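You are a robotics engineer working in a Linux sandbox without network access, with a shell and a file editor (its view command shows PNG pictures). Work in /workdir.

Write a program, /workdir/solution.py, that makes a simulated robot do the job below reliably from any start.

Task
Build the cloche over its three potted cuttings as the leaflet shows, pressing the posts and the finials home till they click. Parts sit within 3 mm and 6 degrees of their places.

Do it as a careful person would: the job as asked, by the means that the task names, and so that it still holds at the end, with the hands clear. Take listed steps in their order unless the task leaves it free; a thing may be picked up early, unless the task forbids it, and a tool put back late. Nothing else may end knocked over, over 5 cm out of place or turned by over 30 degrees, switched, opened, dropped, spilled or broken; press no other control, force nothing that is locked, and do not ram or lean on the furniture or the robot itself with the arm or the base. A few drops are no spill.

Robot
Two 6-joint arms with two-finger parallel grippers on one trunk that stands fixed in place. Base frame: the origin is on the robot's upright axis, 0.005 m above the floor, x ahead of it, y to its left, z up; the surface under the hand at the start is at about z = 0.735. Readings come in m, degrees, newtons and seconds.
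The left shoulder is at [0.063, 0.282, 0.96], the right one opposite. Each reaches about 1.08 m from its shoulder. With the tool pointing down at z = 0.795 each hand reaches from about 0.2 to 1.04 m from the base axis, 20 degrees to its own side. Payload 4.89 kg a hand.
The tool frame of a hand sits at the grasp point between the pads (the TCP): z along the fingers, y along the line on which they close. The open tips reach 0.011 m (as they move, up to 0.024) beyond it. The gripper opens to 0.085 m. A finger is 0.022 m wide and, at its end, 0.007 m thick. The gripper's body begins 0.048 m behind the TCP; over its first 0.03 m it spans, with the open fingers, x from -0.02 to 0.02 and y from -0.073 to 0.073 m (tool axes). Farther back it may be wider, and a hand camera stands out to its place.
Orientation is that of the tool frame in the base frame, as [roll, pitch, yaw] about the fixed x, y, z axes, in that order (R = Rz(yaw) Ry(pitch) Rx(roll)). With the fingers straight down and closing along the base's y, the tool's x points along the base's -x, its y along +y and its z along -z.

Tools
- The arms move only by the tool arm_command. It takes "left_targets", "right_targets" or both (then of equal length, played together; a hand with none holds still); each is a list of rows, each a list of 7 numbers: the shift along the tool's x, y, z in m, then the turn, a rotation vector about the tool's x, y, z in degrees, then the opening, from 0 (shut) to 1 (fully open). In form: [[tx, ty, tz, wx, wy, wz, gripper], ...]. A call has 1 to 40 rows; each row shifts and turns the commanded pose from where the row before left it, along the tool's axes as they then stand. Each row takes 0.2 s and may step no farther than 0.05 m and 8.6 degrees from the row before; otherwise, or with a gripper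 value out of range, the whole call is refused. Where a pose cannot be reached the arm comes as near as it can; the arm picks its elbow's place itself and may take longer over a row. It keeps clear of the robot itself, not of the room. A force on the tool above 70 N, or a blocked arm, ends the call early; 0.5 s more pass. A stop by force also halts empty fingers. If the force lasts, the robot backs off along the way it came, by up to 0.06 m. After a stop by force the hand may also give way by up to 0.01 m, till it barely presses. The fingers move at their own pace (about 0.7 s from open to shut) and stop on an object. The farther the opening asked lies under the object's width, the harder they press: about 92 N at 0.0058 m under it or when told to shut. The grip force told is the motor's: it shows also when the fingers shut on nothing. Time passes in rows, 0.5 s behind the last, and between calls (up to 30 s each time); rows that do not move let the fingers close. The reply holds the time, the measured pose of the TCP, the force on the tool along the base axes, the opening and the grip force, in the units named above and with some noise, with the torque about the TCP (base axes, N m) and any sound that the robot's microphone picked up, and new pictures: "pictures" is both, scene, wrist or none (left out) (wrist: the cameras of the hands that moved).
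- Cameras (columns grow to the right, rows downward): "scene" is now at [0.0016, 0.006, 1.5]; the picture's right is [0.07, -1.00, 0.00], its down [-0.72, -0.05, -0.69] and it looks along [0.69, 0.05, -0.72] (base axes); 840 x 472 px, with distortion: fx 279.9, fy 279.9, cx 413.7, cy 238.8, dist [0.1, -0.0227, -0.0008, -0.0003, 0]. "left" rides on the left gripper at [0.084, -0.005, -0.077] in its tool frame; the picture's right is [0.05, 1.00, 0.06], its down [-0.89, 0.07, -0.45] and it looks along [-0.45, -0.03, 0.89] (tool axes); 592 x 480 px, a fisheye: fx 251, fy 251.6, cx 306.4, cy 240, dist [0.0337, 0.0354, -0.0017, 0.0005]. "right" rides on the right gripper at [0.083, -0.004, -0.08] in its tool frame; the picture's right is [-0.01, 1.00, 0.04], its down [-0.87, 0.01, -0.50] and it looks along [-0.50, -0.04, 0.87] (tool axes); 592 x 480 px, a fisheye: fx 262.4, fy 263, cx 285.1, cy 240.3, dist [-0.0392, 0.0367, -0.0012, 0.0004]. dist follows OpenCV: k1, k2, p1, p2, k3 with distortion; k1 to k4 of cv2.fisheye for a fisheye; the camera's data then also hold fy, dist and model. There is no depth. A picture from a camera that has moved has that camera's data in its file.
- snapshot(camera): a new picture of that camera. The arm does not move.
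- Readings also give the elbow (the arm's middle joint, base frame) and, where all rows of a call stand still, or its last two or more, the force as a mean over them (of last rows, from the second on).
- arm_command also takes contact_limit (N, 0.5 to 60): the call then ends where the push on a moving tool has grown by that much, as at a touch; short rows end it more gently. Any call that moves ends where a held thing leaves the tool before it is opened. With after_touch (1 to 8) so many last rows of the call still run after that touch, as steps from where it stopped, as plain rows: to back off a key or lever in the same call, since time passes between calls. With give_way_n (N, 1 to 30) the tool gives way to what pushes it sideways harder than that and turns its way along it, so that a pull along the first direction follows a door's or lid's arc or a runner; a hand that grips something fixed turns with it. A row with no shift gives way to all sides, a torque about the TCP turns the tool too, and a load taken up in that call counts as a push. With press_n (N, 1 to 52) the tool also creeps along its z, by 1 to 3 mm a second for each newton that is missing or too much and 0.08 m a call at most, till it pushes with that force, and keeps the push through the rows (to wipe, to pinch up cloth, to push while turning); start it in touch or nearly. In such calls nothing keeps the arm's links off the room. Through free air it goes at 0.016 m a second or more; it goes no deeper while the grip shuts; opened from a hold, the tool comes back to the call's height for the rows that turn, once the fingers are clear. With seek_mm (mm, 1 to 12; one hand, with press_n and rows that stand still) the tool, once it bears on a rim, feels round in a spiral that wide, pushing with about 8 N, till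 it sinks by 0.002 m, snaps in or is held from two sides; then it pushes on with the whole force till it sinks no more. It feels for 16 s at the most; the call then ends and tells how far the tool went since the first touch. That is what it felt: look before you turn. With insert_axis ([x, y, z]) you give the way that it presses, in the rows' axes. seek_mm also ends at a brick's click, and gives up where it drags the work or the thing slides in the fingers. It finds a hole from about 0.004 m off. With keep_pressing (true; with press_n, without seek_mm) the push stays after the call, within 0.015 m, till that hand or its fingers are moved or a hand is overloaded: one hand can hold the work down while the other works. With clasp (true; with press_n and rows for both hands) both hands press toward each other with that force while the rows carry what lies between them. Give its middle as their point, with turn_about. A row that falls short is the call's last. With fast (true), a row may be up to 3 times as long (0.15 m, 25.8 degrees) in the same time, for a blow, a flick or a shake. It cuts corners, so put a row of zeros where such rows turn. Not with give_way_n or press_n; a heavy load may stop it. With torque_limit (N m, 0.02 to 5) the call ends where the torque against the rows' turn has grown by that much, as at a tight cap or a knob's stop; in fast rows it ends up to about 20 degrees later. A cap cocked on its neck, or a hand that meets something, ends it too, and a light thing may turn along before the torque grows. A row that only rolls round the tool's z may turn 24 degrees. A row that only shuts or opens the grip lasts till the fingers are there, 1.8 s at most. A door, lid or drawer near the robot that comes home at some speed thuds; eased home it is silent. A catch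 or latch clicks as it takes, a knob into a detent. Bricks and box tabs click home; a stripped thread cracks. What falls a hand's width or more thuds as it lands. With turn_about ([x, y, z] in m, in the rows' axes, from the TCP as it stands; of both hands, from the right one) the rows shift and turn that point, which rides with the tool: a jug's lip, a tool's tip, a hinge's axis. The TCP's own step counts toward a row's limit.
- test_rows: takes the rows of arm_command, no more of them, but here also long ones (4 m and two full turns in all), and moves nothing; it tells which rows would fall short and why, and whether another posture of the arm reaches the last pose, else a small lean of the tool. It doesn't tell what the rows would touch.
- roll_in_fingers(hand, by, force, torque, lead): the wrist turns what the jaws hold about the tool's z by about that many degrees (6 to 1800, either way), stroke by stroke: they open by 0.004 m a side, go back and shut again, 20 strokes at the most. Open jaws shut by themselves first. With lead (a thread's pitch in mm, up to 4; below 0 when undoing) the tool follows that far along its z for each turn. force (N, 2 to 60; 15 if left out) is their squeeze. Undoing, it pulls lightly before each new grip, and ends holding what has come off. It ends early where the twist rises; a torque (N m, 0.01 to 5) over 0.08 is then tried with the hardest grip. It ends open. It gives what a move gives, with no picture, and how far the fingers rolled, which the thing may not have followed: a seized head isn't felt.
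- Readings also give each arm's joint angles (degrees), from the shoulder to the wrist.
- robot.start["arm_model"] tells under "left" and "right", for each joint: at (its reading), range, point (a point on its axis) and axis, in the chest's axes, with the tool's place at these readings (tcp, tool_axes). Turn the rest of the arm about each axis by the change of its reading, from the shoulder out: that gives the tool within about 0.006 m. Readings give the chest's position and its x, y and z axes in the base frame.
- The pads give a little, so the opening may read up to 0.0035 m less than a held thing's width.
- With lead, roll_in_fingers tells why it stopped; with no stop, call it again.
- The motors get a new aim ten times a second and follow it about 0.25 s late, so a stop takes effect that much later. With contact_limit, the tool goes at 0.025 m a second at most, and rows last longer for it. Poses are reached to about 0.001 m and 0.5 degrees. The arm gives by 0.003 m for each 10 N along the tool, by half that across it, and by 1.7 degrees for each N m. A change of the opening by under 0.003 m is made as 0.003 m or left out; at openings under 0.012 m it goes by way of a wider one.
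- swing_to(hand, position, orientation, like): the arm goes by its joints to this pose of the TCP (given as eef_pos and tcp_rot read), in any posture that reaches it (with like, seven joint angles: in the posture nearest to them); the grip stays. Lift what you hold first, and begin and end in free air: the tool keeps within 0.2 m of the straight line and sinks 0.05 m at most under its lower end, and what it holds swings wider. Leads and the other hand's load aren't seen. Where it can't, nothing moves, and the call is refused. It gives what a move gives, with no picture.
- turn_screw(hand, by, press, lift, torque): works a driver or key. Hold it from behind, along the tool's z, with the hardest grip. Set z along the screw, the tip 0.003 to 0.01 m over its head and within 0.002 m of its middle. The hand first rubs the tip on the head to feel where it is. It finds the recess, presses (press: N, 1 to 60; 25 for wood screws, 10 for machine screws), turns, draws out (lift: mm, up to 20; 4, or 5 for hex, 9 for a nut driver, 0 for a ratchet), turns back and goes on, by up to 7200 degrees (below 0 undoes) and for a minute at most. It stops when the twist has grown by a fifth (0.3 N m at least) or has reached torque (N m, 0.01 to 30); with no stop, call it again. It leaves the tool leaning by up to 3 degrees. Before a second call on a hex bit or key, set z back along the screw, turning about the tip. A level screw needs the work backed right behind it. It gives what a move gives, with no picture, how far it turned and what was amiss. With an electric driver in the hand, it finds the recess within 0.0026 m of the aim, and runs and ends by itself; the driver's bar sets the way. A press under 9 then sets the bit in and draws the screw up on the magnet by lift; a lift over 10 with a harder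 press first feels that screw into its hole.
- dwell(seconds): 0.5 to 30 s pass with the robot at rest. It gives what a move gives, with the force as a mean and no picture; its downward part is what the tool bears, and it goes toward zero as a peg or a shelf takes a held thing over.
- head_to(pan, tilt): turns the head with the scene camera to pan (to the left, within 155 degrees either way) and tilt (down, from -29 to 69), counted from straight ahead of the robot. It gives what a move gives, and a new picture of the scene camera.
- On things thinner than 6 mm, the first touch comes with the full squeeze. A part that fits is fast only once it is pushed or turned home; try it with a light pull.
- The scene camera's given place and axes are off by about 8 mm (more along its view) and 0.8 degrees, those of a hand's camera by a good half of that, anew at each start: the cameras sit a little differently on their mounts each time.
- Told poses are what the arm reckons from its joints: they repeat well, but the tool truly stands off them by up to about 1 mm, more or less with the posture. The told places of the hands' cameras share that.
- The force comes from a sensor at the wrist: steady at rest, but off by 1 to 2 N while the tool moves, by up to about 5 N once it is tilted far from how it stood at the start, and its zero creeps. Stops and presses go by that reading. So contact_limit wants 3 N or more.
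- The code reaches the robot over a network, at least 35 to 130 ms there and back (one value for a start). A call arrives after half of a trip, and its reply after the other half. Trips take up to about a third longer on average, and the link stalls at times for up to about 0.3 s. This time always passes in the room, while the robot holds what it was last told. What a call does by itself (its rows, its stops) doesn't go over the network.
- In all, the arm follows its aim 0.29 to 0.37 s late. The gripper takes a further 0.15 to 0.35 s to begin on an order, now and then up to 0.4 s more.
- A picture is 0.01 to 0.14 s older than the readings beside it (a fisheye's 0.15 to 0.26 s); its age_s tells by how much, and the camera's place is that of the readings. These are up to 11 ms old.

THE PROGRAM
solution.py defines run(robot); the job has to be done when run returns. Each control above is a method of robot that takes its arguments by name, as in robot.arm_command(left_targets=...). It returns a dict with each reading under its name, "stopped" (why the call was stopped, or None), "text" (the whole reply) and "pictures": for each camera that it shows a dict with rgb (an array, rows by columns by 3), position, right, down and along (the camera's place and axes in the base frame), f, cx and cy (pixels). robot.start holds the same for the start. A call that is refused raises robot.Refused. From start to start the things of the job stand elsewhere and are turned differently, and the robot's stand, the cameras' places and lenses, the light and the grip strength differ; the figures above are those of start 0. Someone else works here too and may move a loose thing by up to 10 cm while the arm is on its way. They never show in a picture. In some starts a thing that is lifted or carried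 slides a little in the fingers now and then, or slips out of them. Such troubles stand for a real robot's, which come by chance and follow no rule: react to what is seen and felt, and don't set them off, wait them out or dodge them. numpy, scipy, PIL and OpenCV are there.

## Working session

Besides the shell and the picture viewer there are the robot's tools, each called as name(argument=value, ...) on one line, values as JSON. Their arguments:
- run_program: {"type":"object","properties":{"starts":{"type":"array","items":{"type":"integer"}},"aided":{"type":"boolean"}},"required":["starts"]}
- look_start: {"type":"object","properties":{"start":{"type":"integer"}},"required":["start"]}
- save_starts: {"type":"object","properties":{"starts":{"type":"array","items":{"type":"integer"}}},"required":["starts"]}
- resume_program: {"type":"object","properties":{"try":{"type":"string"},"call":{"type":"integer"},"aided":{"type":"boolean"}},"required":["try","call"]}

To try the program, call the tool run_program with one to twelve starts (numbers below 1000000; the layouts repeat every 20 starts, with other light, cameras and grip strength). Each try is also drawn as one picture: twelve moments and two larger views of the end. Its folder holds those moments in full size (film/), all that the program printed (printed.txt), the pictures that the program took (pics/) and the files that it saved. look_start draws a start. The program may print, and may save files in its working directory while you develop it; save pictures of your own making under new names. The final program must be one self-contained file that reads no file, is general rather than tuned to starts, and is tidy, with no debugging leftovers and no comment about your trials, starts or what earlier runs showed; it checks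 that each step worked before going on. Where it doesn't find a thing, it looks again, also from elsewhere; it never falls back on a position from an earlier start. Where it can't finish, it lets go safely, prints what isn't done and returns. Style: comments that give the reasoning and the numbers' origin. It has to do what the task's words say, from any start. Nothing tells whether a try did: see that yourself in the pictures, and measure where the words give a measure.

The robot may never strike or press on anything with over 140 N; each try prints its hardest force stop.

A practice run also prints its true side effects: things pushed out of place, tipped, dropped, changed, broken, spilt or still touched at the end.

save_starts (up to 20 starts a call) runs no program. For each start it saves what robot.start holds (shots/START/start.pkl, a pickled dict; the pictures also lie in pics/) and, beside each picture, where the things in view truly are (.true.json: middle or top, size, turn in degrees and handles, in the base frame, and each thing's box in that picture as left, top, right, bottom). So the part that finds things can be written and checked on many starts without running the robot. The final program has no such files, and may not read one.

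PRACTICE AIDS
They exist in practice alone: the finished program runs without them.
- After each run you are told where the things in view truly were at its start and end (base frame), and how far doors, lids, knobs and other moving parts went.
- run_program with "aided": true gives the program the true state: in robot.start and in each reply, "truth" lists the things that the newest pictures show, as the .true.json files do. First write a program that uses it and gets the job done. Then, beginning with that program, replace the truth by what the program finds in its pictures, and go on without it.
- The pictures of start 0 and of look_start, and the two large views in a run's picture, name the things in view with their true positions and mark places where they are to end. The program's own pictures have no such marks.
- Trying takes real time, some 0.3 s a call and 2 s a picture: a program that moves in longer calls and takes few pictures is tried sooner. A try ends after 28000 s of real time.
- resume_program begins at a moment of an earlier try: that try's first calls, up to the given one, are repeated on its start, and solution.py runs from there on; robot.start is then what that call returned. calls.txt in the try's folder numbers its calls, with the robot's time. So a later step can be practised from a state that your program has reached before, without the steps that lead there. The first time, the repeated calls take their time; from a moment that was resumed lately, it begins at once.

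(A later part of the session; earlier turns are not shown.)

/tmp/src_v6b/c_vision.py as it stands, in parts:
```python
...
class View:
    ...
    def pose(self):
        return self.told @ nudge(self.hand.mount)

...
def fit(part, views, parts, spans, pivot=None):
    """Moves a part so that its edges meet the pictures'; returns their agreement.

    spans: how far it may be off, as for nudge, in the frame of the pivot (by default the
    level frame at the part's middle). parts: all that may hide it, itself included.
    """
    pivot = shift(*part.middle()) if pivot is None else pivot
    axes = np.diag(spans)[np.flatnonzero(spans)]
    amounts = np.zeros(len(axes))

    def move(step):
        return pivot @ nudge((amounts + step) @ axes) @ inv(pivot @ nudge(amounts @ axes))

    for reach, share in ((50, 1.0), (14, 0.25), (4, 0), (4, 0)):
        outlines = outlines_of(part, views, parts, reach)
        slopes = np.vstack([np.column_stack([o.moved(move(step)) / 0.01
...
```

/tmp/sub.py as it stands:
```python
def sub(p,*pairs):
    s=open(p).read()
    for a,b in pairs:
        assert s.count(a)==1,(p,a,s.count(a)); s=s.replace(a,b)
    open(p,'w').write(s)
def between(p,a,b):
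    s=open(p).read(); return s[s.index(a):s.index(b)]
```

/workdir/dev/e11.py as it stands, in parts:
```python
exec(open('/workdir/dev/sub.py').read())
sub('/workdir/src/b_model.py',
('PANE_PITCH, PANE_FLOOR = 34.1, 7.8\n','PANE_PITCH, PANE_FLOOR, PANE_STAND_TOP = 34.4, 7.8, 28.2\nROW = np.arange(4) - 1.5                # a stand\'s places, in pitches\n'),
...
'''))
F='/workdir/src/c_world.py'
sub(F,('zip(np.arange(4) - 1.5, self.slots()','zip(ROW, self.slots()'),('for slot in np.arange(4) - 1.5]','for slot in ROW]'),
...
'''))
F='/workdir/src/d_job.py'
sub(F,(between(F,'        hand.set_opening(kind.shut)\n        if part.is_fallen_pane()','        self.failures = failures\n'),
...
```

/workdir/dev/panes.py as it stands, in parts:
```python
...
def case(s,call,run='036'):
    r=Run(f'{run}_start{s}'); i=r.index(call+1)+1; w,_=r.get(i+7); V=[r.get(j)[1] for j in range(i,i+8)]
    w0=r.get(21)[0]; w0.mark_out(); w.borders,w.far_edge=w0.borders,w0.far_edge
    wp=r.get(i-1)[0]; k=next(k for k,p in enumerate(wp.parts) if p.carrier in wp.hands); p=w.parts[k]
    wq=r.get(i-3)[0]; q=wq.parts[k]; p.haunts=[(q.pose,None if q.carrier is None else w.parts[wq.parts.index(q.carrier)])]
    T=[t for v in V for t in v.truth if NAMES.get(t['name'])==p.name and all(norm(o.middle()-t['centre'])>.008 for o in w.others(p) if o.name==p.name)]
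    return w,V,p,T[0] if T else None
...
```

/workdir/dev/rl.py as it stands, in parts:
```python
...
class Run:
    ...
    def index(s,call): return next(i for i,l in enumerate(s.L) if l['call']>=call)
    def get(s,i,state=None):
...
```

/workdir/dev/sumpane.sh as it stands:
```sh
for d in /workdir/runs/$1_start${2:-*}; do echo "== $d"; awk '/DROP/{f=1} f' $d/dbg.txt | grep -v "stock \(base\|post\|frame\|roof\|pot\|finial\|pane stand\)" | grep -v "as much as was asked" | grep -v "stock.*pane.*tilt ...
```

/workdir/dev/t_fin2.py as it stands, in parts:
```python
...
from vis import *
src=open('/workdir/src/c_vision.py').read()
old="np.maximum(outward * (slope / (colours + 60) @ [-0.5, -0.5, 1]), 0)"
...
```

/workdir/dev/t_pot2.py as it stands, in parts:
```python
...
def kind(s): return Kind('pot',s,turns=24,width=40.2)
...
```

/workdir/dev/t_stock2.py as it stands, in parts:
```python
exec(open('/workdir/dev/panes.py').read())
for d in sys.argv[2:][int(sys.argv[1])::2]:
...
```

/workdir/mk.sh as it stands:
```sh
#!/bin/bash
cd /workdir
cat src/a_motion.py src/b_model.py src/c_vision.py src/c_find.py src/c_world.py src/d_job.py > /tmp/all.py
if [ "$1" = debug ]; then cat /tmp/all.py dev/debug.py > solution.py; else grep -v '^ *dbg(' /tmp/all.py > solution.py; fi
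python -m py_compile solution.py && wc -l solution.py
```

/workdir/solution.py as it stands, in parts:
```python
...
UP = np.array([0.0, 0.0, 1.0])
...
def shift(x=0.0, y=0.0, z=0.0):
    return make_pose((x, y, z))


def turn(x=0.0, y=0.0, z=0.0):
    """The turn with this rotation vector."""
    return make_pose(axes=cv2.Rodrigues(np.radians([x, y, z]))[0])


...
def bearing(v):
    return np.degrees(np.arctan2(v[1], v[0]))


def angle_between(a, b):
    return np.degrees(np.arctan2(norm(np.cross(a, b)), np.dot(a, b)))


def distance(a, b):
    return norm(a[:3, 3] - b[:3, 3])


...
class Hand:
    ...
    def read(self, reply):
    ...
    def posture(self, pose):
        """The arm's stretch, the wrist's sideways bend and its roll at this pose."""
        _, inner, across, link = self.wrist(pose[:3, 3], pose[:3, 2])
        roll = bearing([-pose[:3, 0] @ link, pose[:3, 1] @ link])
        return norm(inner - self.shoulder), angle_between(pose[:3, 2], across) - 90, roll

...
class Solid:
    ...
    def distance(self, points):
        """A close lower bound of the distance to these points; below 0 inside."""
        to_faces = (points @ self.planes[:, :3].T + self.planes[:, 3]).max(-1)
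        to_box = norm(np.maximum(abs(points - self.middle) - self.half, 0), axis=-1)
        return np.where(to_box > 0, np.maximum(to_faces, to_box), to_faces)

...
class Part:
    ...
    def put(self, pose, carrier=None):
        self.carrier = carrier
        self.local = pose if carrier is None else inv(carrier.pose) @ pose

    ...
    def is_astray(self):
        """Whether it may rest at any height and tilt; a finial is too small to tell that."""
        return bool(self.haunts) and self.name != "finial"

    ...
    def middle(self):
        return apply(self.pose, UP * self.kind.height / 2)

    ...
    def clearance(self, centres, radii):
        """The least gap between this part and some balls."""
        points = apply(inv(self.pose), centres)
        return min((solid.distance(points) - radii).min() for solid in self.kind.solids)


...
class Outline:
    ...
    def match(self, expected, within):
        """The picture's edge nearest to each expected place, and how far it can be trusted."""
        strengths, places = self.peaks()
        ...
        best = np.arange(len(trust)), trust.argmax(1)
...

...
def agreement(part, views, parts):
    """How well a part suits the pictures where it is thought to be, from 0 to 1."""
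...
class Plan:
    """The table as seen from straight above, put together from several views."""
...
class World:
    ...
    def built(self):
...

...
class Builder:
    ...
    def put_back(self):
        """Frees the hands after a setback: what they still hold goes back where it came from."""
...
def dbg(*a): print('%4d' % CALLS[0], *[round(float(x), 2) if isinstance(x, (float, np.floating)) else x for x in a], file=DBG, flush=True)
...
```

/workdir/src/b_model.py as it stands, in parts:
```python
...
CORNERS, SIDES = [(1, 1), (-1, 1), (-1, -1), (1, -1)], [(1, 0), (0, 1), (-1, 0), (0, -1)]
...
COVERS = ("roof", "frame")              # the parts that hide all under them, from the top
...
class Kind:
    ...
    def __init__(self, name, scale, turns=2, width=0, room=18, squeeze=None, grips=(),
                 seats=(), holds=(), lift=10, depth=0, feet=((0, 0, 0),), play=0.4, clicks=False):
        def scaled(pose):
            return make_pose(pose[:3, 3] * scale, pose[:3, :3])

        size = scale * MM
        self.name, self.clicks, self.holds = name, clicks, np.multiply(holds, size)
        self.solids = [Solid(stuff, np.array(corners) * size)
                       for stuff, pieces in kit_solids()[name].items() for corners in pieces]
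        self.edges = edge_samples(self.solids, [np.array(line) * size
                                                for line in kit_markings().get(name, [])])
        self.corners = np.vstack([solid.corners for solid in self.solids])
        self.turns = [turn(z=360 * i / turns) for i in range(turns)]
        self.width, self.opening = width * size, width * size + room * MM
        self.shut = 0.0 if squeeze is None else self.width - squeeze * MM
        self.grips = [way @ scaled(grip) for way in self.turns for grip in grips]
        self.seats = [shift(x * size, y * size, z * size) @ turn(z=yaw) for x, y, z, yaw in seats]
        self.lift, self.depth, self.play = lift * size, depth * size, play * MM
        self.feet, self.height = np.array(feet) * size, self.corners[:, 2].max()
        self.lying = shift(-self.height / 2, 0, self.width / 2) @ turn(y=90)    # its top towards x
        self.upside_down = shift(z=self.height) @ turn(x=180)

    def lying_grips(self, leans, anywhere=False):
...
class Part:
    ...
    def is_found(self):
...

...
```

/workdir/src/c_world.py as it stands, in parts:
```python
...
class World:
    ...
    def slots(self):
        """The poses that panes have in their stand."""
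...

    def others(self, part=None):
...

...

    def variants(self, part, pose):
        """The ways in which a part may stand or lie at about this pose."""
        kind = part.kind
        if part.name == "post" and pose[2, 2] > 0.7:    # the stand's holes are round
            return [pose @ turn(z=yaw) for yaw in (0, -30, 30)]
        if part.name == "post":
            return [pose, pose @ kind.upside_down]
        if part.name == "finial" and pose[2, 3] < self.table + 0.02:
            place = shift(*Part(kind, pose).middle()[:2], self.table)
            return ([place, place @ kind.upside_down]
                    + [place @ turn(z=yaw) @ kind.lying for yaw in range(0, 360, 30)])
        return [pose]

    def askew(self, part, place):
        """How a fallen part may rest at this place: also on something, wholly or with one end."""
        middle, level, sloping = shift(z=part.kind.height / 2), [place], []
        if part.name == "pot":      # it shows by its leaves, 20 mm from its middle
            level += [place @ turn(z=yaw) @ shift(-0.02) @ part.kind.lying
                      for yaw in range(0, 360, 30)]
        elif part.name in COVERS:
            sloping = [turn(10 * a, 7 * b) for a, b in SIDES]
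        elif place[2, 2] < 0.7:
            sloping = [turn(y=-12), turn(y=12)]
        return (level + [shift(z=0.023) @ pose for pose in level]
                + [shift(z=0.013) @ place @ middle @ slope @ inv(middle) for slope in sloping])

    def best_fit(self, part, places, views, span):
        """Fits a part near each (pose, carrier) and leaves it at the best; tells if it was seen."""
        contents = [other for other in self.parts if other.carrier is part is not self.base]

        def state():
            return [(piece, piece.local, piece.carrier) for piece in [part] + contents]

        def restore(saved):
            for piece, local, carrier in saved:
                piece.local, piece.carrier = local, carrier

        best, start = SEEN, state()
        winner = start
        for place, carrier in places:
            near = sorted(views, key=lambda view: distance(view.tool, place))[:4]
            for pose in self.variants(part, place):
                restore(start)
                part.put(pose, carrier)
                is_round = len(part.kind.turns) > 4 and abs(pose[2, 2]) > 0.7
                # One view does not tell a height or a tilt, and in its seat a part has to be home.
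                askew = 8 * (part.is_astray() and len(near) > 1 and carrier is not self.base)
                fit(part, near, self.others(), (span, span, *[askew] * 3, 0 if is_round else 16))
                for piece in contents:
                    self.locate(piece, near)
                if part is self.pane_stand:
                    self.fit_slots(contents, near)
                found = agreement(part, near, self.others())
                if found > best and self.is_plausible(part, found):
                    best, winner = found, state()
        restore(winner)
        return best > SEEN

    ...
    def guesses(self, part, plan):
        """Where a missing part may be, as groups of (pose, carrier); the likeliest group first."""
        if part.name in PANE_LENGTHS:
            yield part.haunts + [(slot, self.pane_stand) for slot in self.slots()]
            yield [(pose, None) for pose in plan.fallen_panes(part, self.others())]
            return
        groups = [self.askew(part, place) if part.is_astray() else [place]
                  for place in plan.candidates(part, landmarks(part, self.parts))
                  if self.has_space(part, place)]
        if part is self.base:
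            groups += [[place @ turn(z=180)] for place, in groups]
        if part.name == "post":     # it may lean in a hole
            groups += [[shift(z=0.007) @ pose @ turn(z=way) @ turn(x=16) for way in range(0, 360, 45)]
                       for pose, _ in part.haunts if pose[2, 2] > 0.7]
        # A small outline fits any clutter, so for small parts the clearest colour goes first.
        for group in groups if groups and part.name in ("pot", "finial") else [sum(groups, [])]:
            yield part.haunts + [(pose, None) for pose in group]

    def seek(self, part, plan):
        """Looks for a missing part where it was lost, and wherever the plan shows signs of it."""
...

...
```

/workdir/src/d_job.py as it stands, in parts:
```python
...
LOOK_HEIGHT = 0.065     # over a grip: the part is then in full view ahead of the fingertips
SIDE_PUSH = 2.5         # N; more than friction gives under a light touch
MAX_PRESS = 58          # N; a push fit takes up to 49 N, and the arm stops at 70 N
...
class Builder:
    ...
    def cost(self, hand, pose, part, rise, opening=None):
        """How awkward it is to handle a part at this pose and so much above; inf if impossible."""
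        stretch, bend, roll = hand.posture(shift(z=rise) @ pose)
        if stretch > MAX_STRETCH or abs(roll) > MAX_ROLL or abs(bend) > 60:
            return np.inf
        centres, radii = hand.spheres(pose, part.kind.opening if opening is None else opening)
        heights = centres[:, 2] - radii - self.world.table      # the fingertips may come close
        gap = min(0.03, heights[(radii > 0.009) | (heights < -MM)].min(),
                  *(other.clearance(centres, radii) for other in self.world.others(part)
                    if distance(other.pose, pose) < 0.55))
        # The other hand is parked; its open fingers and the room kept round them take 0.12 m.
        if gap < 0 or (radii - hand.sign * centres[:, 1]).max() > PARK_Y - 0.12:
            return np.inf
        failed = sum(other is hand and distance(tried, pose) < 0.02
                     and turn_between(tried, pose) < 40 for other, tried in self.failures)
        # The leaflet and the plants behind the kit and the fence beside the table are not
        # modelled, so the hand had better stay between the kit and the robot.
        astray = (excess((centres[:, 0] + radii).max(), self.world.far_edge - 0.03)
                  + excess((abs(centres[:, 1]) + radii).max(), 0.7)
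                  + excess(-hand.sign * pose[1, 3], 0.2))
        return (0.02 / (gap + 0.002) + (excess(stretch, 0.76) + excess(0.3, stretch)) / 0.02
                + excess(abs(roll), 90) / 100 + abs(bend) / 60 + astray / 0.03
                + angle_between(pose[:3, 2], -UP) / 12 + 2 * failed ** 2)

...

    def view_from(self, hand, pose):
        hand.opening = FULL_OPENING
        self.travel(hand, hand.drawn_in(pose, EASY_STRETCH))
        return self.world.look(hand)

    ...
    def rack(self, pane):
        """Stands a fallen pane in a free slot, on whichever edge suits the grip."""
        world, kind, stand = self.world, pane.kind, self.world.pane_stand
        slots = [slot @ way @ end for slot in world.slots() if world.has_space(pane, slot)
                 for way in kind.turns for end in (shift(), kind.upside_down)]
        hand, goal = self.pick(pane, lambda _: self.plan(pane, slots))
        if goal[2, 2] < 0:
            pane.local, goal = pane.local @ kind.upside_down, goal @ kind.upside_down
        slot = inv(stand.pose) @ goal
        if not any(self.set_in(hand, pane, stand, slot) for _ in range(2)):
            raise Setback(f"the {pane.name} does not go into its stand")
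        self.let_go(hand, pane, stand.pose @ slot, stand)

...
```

```bash
cd /workdir && bash dev/sumpane.sh 040 205 10; bash dev/sumpane.sh 040 208 32;  bash dev/sumpane.sh 040 216 20; bash dev/sumpane.sh 040 210 30; grep "stock.*pane" runs/040_start205/dbg.txt | sed -n 6,12p;  grep "stock.*pane\|FALLEN" runs/040_start216/dbg.txt | tail -8; grep "stock.*pane" runs/040_start210/dbg.txt | sed -n 6,12p
```

```text
== /workdir/runs/040_start205
 220 DROP short pane row 2 [649.2 323.2 975.9] from [666.4 363.2 746.3]
 242 stock short pane [709.9 371.5 746.3] 0.55 err [-3.9 -0.5 -0.3] yaw 0.1 tilt 5 BIG
 249 locate short pane True 0.66 moved [0.5 0.8] err [ 0.4  0.2 -3.4] yaw 0.1 tilt 4 BIG
 253 grip short pane left 4.0 39.9 [ 0.2 -0.5 -0. ] [ 0.1 -0.  -0.2] posture 0.55 0 88 lean 4
 256 held short pane 0.58 [ 0.  0. -0.] err [ 1.  -0.4 -3.7] yaw 0.1 tilt 0 BIG
 272 touch short pane 3.43
 273 held short pane 0.58 [-0.  0. -0.] err [ 1.1  0.  -3.1] yaw 0.2 tilt 0 BIG
 275   wiggle 0.8 3.33 [-0.6  1.3  5.1] -0.02
 277 touch short pane 3.23
 279   wiggle 1.3 3.13 [-1.7 -0.4  5.2] -0.04
== /workdir/runs/040_start208
 258 DROP short pane row 7 [716.3 101.3 984.3] from [747.3 288.2 756.3]
 280 FALLEN short acrylic pane [726. 185. 875.] z [ 96.6 156.6] tilt 70
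 280 stock short pane [677.  196.8 863.7] 0.59 err [-0.9  0.9  1.6] yaw -0.7 tilt 70
 280 stock long pane [788.9 274.8 756.3] 0.44 err [-4.9  1.2  0.7] yaw 0.7 tilt 5 BIG
 287 locate short pane True 0.6 moved [ 0.3 -0.2] err [-1.   1.2 -0.1] yaw -0.6 tilt 70
 292 grip short pane left 4.0 25.1 [-1.3  0.5 -0. ] [-0.2 -0.   0.3] posture 0.40 28 86 lean 59
 295 SLIDE short pane 0.39 [ 0.   0.  -6.2] err [ 0.7 -0.4 -2.5] yaw -9.6 tilt 88
 295 locate long pane True 0.62 moved [-0.3 -0.9] err [-4.3  2.2  0.7] yaw 0.6 tilt 5 BIG
 295 locate pane stand True 0.63 moved [-0.4  0.1] 
 305 touch short pane 24.01
 306 held short pane 0.29 [0. 0. 0.] err [-0.1 -0.4 -2.3] yaw -5.5 tilt 88
 308   wiggle 0.8 23.71 [-1.6  0.4  5. ] 0.0
 312 touch short pane 2.6
 320 locate short pane True 0.52 moved [ 13.5 -10.1] err [-6.7  5.5 -6. ] yaw 0.4 tilt 90 BIG
 324 grip short pane left 4.0 25.2 [ 0.7  1.2 -0. ] [-0.6  0.  -0.3] posture 0.55 5 -68 lean 9
 329 held short pane 0.37 [0. 0. 0.] err [ 3.6 -0.6 -7.4] yaw -11.0 tilt 87 BIG
 334 touch short pane 120.69
 335 held short pane 0.36 [0. 0. 0.] err [ 3.7 -0.8 -7.2] yaw -10.0 tilt 87 BIG
 337   wiggle 0.8 119.1 [-1.6 -0.2  1.2] -0.05
 340 touch short pane 113.19
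 342   wiggle 1.3 110.99 [-0.8 -2.8 -0.3] -0.17
 344 touch short pane 110.49
 346   wiggle 1.8 110.49 [-2.9 -1.   4.5] -0.08
 348 touch short pane 110.39
 350   wiggle 2.4 110.49 [-1.8 -1.9  4.3] -0.1
 352 touch short pane 110.29
 353 held short pane 0.28 [-0.  0.  0.] err [ 3.6 -1.2 -6.8] yaw -16.4 tilt 87 BIG
 355   wiggle 3.0 110.09 [-1.7 -2.1  4.4] -0.12
 357 touch short pane 110.29
 361 held short pane 0.37 [0. 0. 0.] err [ 3.  -0.7 -6.8] yaw -12.8 tilt 87 BIG
 366 touch short pane 120.99
 367 held short pane 0.43 [ 0. -0.  0.] err [ 3.6 -0.9 -7.5] yaw -7.9 tilt 87 BIG
== /workdir/runs/040_start216
 228 DROP short pane row 7 [763.9 224.7 963.1] from [840.2 332.9 739.6]
 250 FALLEN short acrylic pane [734. 252. 748.] z [ 1.2 32.2] tilt 90
 250 stock short pane [782.  230.7 745.8] 0.72 err [-1.1  0.8  1.9] yaw -0.4 tilt 90
 273 SET short pane True 0.72 err [-0.2  1.2  0.6] yaw 0.2 tilt 0
 279 locate short pane True 0.7 moved [-0.1 -0.5] err [-0.8  1.6  2.1] yaw -0.8 tilt 90
 284 grip short pane left 3.6 68.5 [ 1.8 -1.3 -0. ] [-0.3  0.   0.1] posture 0.41 35 -44 lean 55
 287 held short pane 0.61 [0. 0. 0.] err [-0.8 -0.4 -0.4] yaw -0.0 tilt 3
 287 locate pane stand True 0.67 moved [-0.  -0.4] 
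 296 touch short pane 1.37
 325 SET short pane True 0.62 err [0.7 1.5 0.6] yaw 0.0 tilt 0
 333 DROP long pane row 2 [903.  336.9 963.2] from [910.  335.7 739.6]
 355 stock long pane MISSING
 362 grip long pane left 3.6 68.7 [-0.4 -0.  -0. ] [ 0.5  0.  -0.1] posture 0.79 8 92 lean 8
 365 held long pane 0.53 [ 0. -0.  0.] err [ 0.4  2.  -0.2] yaw 0.3 tilt 1
 379 SET long pane True 0.44 err [0.2 1.2 0.6] yaw 0.0 tilt 0
 379 SETBACK the long pane is not to be seen
 398 stock long pane MISSING
 398 SETBACK the long pane is not to be seen
 418 stock long pane MISSING
 418 SETBACK the long pane is not to be seen
== /workdir/runs/040_start210
 238 DROP short pane row 2 [767.7 254.3 969.1] from [773.5 269.6 738.6]
 260 FALLEN short acrylic pane [784. 267. 803.] z [ 20.5 125.5] tilt 12
 260 stock short pane MISSING
 260 stock short pane [815.4 259.6 738.6] 0.52 err [-3.4  1.4  0.4] yaw 0.3 tilt 5 BIG
 260 SETBACK no hand can take the short pane to its place
 280 FALLEN short acrylic pane [784. 267. 803.] z [ 20.5 125.5] tilt 12
 280 stock short pane MISSING
 280 stock short pane [815.9 260.7 738.6] 0.55 err [-3.9  0.3  0.4] yaw 0.0 tilt 5 BIG
 280 SETBACK no hand can take the short pane to its place
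 300 FALLEN short acrylic pane [784. 267. 803.] z [ 20.5 125.5] tilt 12
 300 stock short pane MISSING
 300 stock short pane [816.  260.  738.6] 0.43 err [-4.   1.   0.4] yaw -0.3 tilt 5 BIG
 300 SETBACK no hand can take the short pane to its place
 320 FALLEN short acrylic pane [784. 267. 803.] z [ 20.5 125.5] tilt 12
 320 stock short pane [775.2 271.1 734.5] 0.43 err [13.  -2.9 16.5] yaw -0.5 tilt 12 BIG
 320 stock short pane [815.8 260.  738.6] 0.51 err [-3.8  1.   0.4] yaw 0.4 tilt 5 BIG
 327 locate short pane True 0.47 moved [ 0.3 -1.2] err [11.9 -5.5 13.3] yaw 0.6 tilt 12 BIG
 332 SETBACK the fingers shut to 0.0 mm on the short pane
 351 stock short pane [829.4 257.8 738.6] 0.58 err [-4.4  0.2  0.4] yaw 0.6 tilt 5 BIG
 358 locate short pane True 0.76 moved [-0.8 -1. ] err [ 0.5  0.2 -0.3] yaw 0.5 tilt 5
 362 grip short pane left 4.0 29.0 [-0.1  0.4 -0. ] [ 0.2 -0.  -0. ] posture 0.68 -0 -79 lean 5
 375 touch short pane 1.3
 378 SET short pane True 0.6 err [-0.2  0.4  1. ] yaw -0.4 tilt 0
 380 locate short pane True 0.68 moved [-0.8 -1.3] err [-3.6  1.5  0.4] yaw 0.6 tilt 5 BIG
 404 SET short pane True 0.58 err [1.2 0.1 1. ] yaw -0.5 tilt 0
 406 locate long pane False 0.23 moved [0. 0.] err [-7.6  0.7  0.4] yaw -0.6 tilt 5 BIG
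 406 SETBACK the long pane is not where it was
 432 locate long pane True 0.81 moved [-1.1 -0.7] err [-0.5  0.5 -0.2] yaw -0.5 tilt 5
 436 grip long pane left 4.0 29.6 [ 0.3  0.2 -0. ] [-0.  -0.   0.1] posture 0.70 1 101 lean 4
 438 DROP long pane row 3 [803.7 190.6 968.8] from [858.7 250.7 739.2]
 242 stock pane stand [719.9 373.  738.3] 0.64 
 242 stock short pane [667.  362.4 746.6] 0.68 err [ 0.2  0.8 -0.6] yaw 0.4 tilt 4
 242 stock short pane [709.9 371.5 746.3] 0.55 err [-3.9 -0.5 -0.3] yaw 0.1 tilt 5 BIG
 242 stock long pane [737.3 375.8 746.3] 0.67 err [-0.3  0.2 -0.3] yaw 0.3 tilt 0
 242 stock long pane [772.  381.8 746.3] 0.65 err [ 0.   0.2 -0.3] yaw 0.2 tilt 0
 303 stock pane stand [719.2 372.9 738.3] 0.64 
 303 stock short pane [563.2 123.4 763.7] 0.72 err [-0.2  0.6  0.3] yaw -0.1 tilt 0
 518 stock long pane [680.9  55.9 756.4] 0.72 err [0.1 0.1 0.6] yaw 0.2 tilt 0
 538 FALLEN long acrylic pane [909. 356. 791.] z [  8.2 111.2] tilt 0
 538 FALLEN long acrylic pane [681.  56. 809.] z [ 25.2 128.2] tilt 0
 538 stock pane stand [892.4 334.2 731.8] 0.69 
 538 stock short pane [759.2 -11.2 756.4] 0.73 err [0.8 1.2 0.6] yaw 0.1 tilt 0
 538 stock short pane [712.5 153.1 756.4] 0.72 err [0.5 0.9 0.6] yaw 0.1 tilt 0
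 538 stock long pane MISSING
 538 stock long pane [681.1  55.4 756.4] 0.69 err [-0.1  0.6  0.6] yaw 0.1 tilt 0
 260 stock pane stand [826.2 258.3 730.5] 0.6 
 260 stock short pane MISSING
 260 stock short pane [815.4 259.6 738.6] 0.52 err [-3.4  1.4  0.4] yaw 0.3 tilt 5 BIG
 260 stock long pane [843.2 254.5 738.6] 0.61 err [-0.2  0.5  0.4] yaw 0.2 tilt 0
 260 stock long pane [878.  248.  738.6] 0.65 err [ 0.  -0.   0.4] yaw 0.2 tilt 0
 280 stock pane stand [826.4 258.6 730.5] 0.61 
 280 stock short pane MISSING
```

```bash
cd /workdir && export OMP_NUM_THREADS=1 && cat > dev/e12.py <<'E'
exec(open('/workdir/dev/sub.py').read())
sub('/workdir/src/c_vision.py',
('''    spans: how far it may be off, as for nudge, in the frame of the pivot (by default the
    level frame at the part's middle). parts: all that may hide it, itself included.
    """
    pivot = shift(*part.middle()) if pivot is None else pivot
''','''    spans: how far it may be off, as for nudge, in the frame of the pivot (by default level,
    at the part's middle and along it). parts: all that may hide it, itself included.
    """
    if pivot is None:
        pivot = shift(*part.middle()) @ turn(z=bearing(part.pose[:3, 0]))
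'''))
F='/workdir/src/c_world.py'
sub(F,(between(F,'                is_round = len(part.kind.turns)','                for piece in contents:\n                    self.locate'),
'''                fit(part, near, self.others(), self.leeway(part, span, near))
'''),
('''    def best_fit(self''','''    def leeway(self, part, span, views):
        """How far a fit may move a part. A single view tells neither a height nor a tilt."""
        is_round = len(part.kind.turns) > 4 and abs(part.pose[2, 2]) > 0.7
        lean = 8 * (part.is_astray() and len(views) > 1 and part.carrier is not self.base)
        free = lean * (part.carrier is None)        # in a stand it can only lean
        return span, span, free, lean, free, 0 if is_round else 16

    def best_fit(self'''),
('''            yield part.haunts + [(slot, self.pane_stand) for slot in self.slots()]
''','''            yield part.haunts + [(slot @ shift(x), self.pane_stand) for slot in self.slots()
                                 for x in (0, -0.016, 0.016, -0.032, 0.032)]
'''))
sub('/workdir/src/d_job.py',
('''                  *(other.clearance(centres, radii) for other in self.world.others(part)
                    if distance(other.pose, pose) < 0.55))
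''','''                  *(other.clearance(centres, radii) + SWAY * (other.carrier is world.pane_stand)
                    for other in world.others(part) if distance(other.pose, pose) < 0.55))
'''),
('''        heights = centres[:, 2] - radii - self.world.table      # the''','''        heights = centres[:, 2] - radii - world.table       # the'''),
('''        stretch, bend, roll = hand.posture(shift(z=rise) @ pose)
''','''        world, (stretch, bend, roll) = self.world, hand.posture(shift(z=rise) @ pose)
'''),('self.world.far_edge - 0.03','world.far_edge - 0.03'),
('''SIDE_PUSH = 2.5 ''','''SWAY = 0.006            # how far a pane in the stand leans out of a finger's way
SIDE_PUSH = 2.5 '''))
E
python dev/e12.py && ./mk.sh debug && cp final_v3.py solution.py && cat > dev/t_sq.py <<'E'
exec(open('/workdir/dev/panes.py').read())
for d,c in [('040_start208',287),('040_start216',279),('039_start202',279),('039_start203',278),('039_start205',268),('039_start205',338),('039_start216',274),('039_start216',344)]:
    r=Run(d); i=r.index(c); w,v=r.get(i); V=[r.get(j,i)[1] for j in (i-2,i-1,i)]
    p=next(p for p in w.parts if p.name=='short pane' and p.carrier is None); P=p.pose; m=shift(z=p.kind.height/2)
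    t=min((t for x in V for t in x.truth if 'short' in t['name']),key=lambda t:norm(t['centre']-p.middle())); o=[]
    for a in (0,90):
        p.put(P@m@turn(y=a)@inv(m)); ag=fit(p,V,w.others(),(14,14,8,8,8,16)); o+=['%.3f tilt %.0f yaw %.0f |'%(ag,angle_between(p.pose[:3,2],UP),bearing(p.pose[:3,2]))]
    print(d,c,*o,t['tilt'],t['yaw'],t['size'])
E
python dev/t_sq.py; bash dev/sumpane.sh 040 203 14; bash dev/sumpane.sh 040 202 14
```

```text
2039 solution.py
040_start208 287 0.599 tilt 79 yaw -14 | 0.668 tilt 110 yaw 71 | 70 -15.0 [0.107, 0.004, 0.105]
040_start216 279 0.741 tilt 90 yaw 156 | 0.584 tilt 75 yaw 67 | 90 66.0 [0.104, 0.004, 0.102]
039_start202 279 0.759 tilt 90 yaw -161 | 0.663 tilt 90 yaw 109 | 90 109.0 [0.107, 0.004, 0.105]
039_start203 278 0.702 tilt 161 yaw 29 | 0.608 tilt 89 yaw 119 | 18 118.0 [0.108, 0.004, 0.106]
039_start205 268 0.747 tilt 92 yaw 10 | 0.664 tilt 90 yaw -81 | 90 100.0 [0.107, 0.004, 0.106]
039_start205 338 0.739 tilt 65 yaw 17 | 0.664 tilt 90 yaw -73 | 115 107.0 [0.107, 0.004, 0.106]
039_start216 274 0.765 tilt 84 yaw 154 | 0.607 tilt 100 yaw -117 | 84 63.0 [0.104, 0.004, 0.102]
039_start216 344 0.627 tilt 98 yaw -119 | 0.759 tilt 96 yaw -28 | 84 61.0 [0.104, 0.004, 0.102]
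== /workdir/runs/040_start203
 250 DROP short pane row 5 [642.7 198.9 972.4] from [591.9 336.7 742.9]
 272 FALLEN short acrylic pane [617. 249. 772.] z [ 1.1 74.1] tilt 48
 272 stock short pane [664.4 271.2 769.1] 0.61 err [-0.7  2.6  1.8] yaw -0.0 tilt 48 BIG
 279 locate short pane True 0.66 moved [-2.3  1.8] err [1.6 0.9 0.3] yaw -0.2 tilt 48
 284 grip short pane left 4.1 23.4 [-0.5  1.  -0. ] [ 0.5 -0.  -0.2] posture 0.48 -49 -27 lean 49
 287 held short pane 0.53 [ 0. -0.  0.] err [-0.4  1.8 -1.8] yaw -41.6 tilt 90
 287 locate pane stand True 0.75 moved [-0.2  0.9] 
 297 touch short pane 2.98
 305 locate short pane True 0.64 moved [-1.1  2.2] err [ 0.9 -1.  -0.7] yaw 0.1 tilt 90
 309 grip short pane left 4.1 23.0 [-1.7 -0.2 -0. ] [ 0.3 -0.   0.1] posture 0.43 -1 65 lean 2
 312 held short pane 0.6 [0. 0. 0.] err [-0.2 -0.  -0.9] yaw 14.9 tilt 90
 320 touch short pane 1.81
 323 SET short pane True 0.68 err [-1.   0.6  0.8] yaw 35.5 tilt 90
 331 DROP long pane row 2 [653.1 328.3 973.3] from [654.9 370.7 742.9]
== /workdir/runs/040_start202
 257 DROP short pane row 2 [702.1 269.5 970.2] from [700.7 295.8 741. ]
 307 SET short pane True 0.61 err [-0.4 -0.2  0.8] yaw -0.1 tilt 0
 331 SET long pane True 0.53 err [-0.8  1.   0.8] yaw 0.0 tilt 0
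 339 DROP long pane row 4 [740.8 180.5 970.3] from [733.6 307.  741. ]
 375 held long pane 0.56 [ 0. -0.  0.] err [-1.   0.4 -2.2] yaw -0.0 tilt 1
 389 touch long pane 2.12
 392 SET long pane True 0.54 err [-0.5  0.2  0.8] yaw 0.0 tilt 0
```

```bash
cd /workdir && export OMP_NUM_THREADS=1 && cat > dev/e13.py <<'E'
exec(open('/workdir/dev/sub.py').read())
F='/workdir/src/c_world.py'
sub(F,('''        if part.name == "finial" and pose[2, 3] < self.table + 0.02:
''','''        if part.name == "short pane" and carrier is None:       # it is nearly square
            return [pose, pose @ kind.tumbled(y=90)]
        if part.name == "finial" and pose[2, 3] < self.table + 0.02:
'''),('def variants(self, part, pose):','def variants(self, part, pose, carrier):'),('self.variants(part, place)','self.variants(part, place, carrier)'),
('[pose, pose @ kind.upside_down]','[pose, pose @ kind.tumbled(x=180)]'),('place @ kind.upside_down]','place @ kind.tumbled(x=180)]'),
(between(F,'        middle, level, sloping = ','    def leeway'),'''        level, slopes = [place], []
        if part.name == "pot":      # it shows by its leaves, 20 mm from its middle
            level += [place @ turn(z=yaw) @ shift(-0.02) @ part.kind.lying
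                      for yaw in range(0, 360, 30)]
        elif part.name in COVERS:
            slopes = [(10 * a, 7 * b) for a, b in SIDES]
        elif place[2, 2] < 0.7:
            slopes = [(0, -12), (0, 12)]
        # The base and the stands are all about 23 mm high.
        return (level + [shift(z=0.023) @ pose for pose in level]
                + [shift(z=0.013) @ place @ part.kind.tumbled(*slope) for slope in slopes])

'''))
sub('/workdir/src/b_model.py',('''        self.upside_down = shift(z=self.height) @ turn(x=180)
''','''
    def tumbled(self, x=0, y=0):
        """This turn, about the part's middle."""
        return shift(z=self.height / 2) @ turn(x, y) @ shift(z=-self.height / 2)
'''))
sub('/workdir/src/d_job.py',
('''        world, kind, stand = self.world, pane.kind, self.world.pane_stand
''','''        world, stand, upended = self.world, self.world.pane_stand, pane.kind.tumbled(x=180)
'''),('for way in kind.turns for end in (shift(), kind.upside_down)]','for way in pane.kind.turns for end in (shift(), upended)]'),
('pane.local @ kind.upside_down, goal @ kind.upside_down','pane.local @ upended, goal @ upended'))
E
python dev/e13.py && ./mk.sh debug && cp final_v3.py solution.py && grep -n upside_down src/*.py; cat > dev/t_astray.py <<'E'
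exec(open('/workdir/dev/panes.py').read())
import re
C=[]
for f in sorted(glob.glob('/workdir/runs/02[45]_*/dbg.txt')+glob.glob('/workdir/runs/037_*/dbg.txt')):
    for l in open(f):
        m=re.match(r' *(\d+) DROP (\w+)',l)
        if m: C.append((f.split('/')[3][:3],f.split('/')[3][9:],int(m[1])))
for run,s,c in C[int(sys.argv[1])::2]:
    try: w,V,p,t=case(s,c,run)
    except Exception as e: print(run,s,c,'skip',repr(e)[:40]); continue
    if p.is_found() or t is None or any(v.tag!='view_from' for v in V): print(run,s,c,'skip'); continue
    t0=time.time(); w.seek(p,Plan(V,w.table,w.scale)); near=sorted(V,key=lambda v:distance(v.tool,p.pose))[:4]
    print(run,s,c,p.name,*(('%.2f'%agreement(p,near,w.others()),(p.middle()-t['centre'])*1e3,round(angle_between(p.pose[:3,2],UP))) if p.is_found() else ['NOT FOUND',t['centre']]),t['tilt'],'%.0fs'%(time.time()-t0),flush=True)
E
(python dev/t_astray.py 0 > /tmp/o0 2>&1 & python dev/t_astray.py 1 > /tmp/o1 2>&1; wait; cat /tmp/o0 /tmp/o1 | sort)
```

```text
2045 solution.py
037 220 304 frame 0.86 [-0.47  0.25 -1.7 ] 0 0 7s
037 220 364 roof 0.68 [-1.28  0.07 -0.76] 0 0 20s
037 221 331 frame 0.79 [-0.3  -0.13 -0.48] 0 0 5s
037 221 391 roof 0.69 [-0.82 -0.89 -0.23] 0 0 18s
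037 225 298 frame 0.81 [0.59 0.14 0.26] 0 0 6s
037 225 359 roof 0.68 [ 0.65 -0.38 -1.28] 1 0 19s
037 226 306 frame 0.88 [-0.87 -0.17 -0.71] 0 0 7s
037 226 366 roof 0.69 [-0.56 -0.57 -1.15] 0 0 17s
037 227 304 frame 0.71 [ 0.39  0.43 -0.17] 7 7 4s
037 231 293 frame 0.82 [-0.08 -0.91 -1.01] 0 0 6s
037 231 379 roof 0.72 [-0.48 -1.42  0.84] 1 0 17s
037 232 307 frame 0.81 [ 0.33 -0.28 -1.54] 0 0 6s
037 232 366 roof 0.62 [ 0.8  -0.24 -1.34] 0 0 16s
```

```bash
cd /workdir && cp -r src /tmp/src_v6c && ./mk.sh debug && (echo "DROPS, ROWS = ('pot','post'), [1,2,2,3,3,4,5,7]"; cat dev/drop5.py) >> solution.py && cat >> solution.py <<'E'
STEPS = STEPS[:2]
Builder.finish = lambda b: (b.put_back(), print('built', len(b.world.built())))
E
```

```text
2045 solution.py
```

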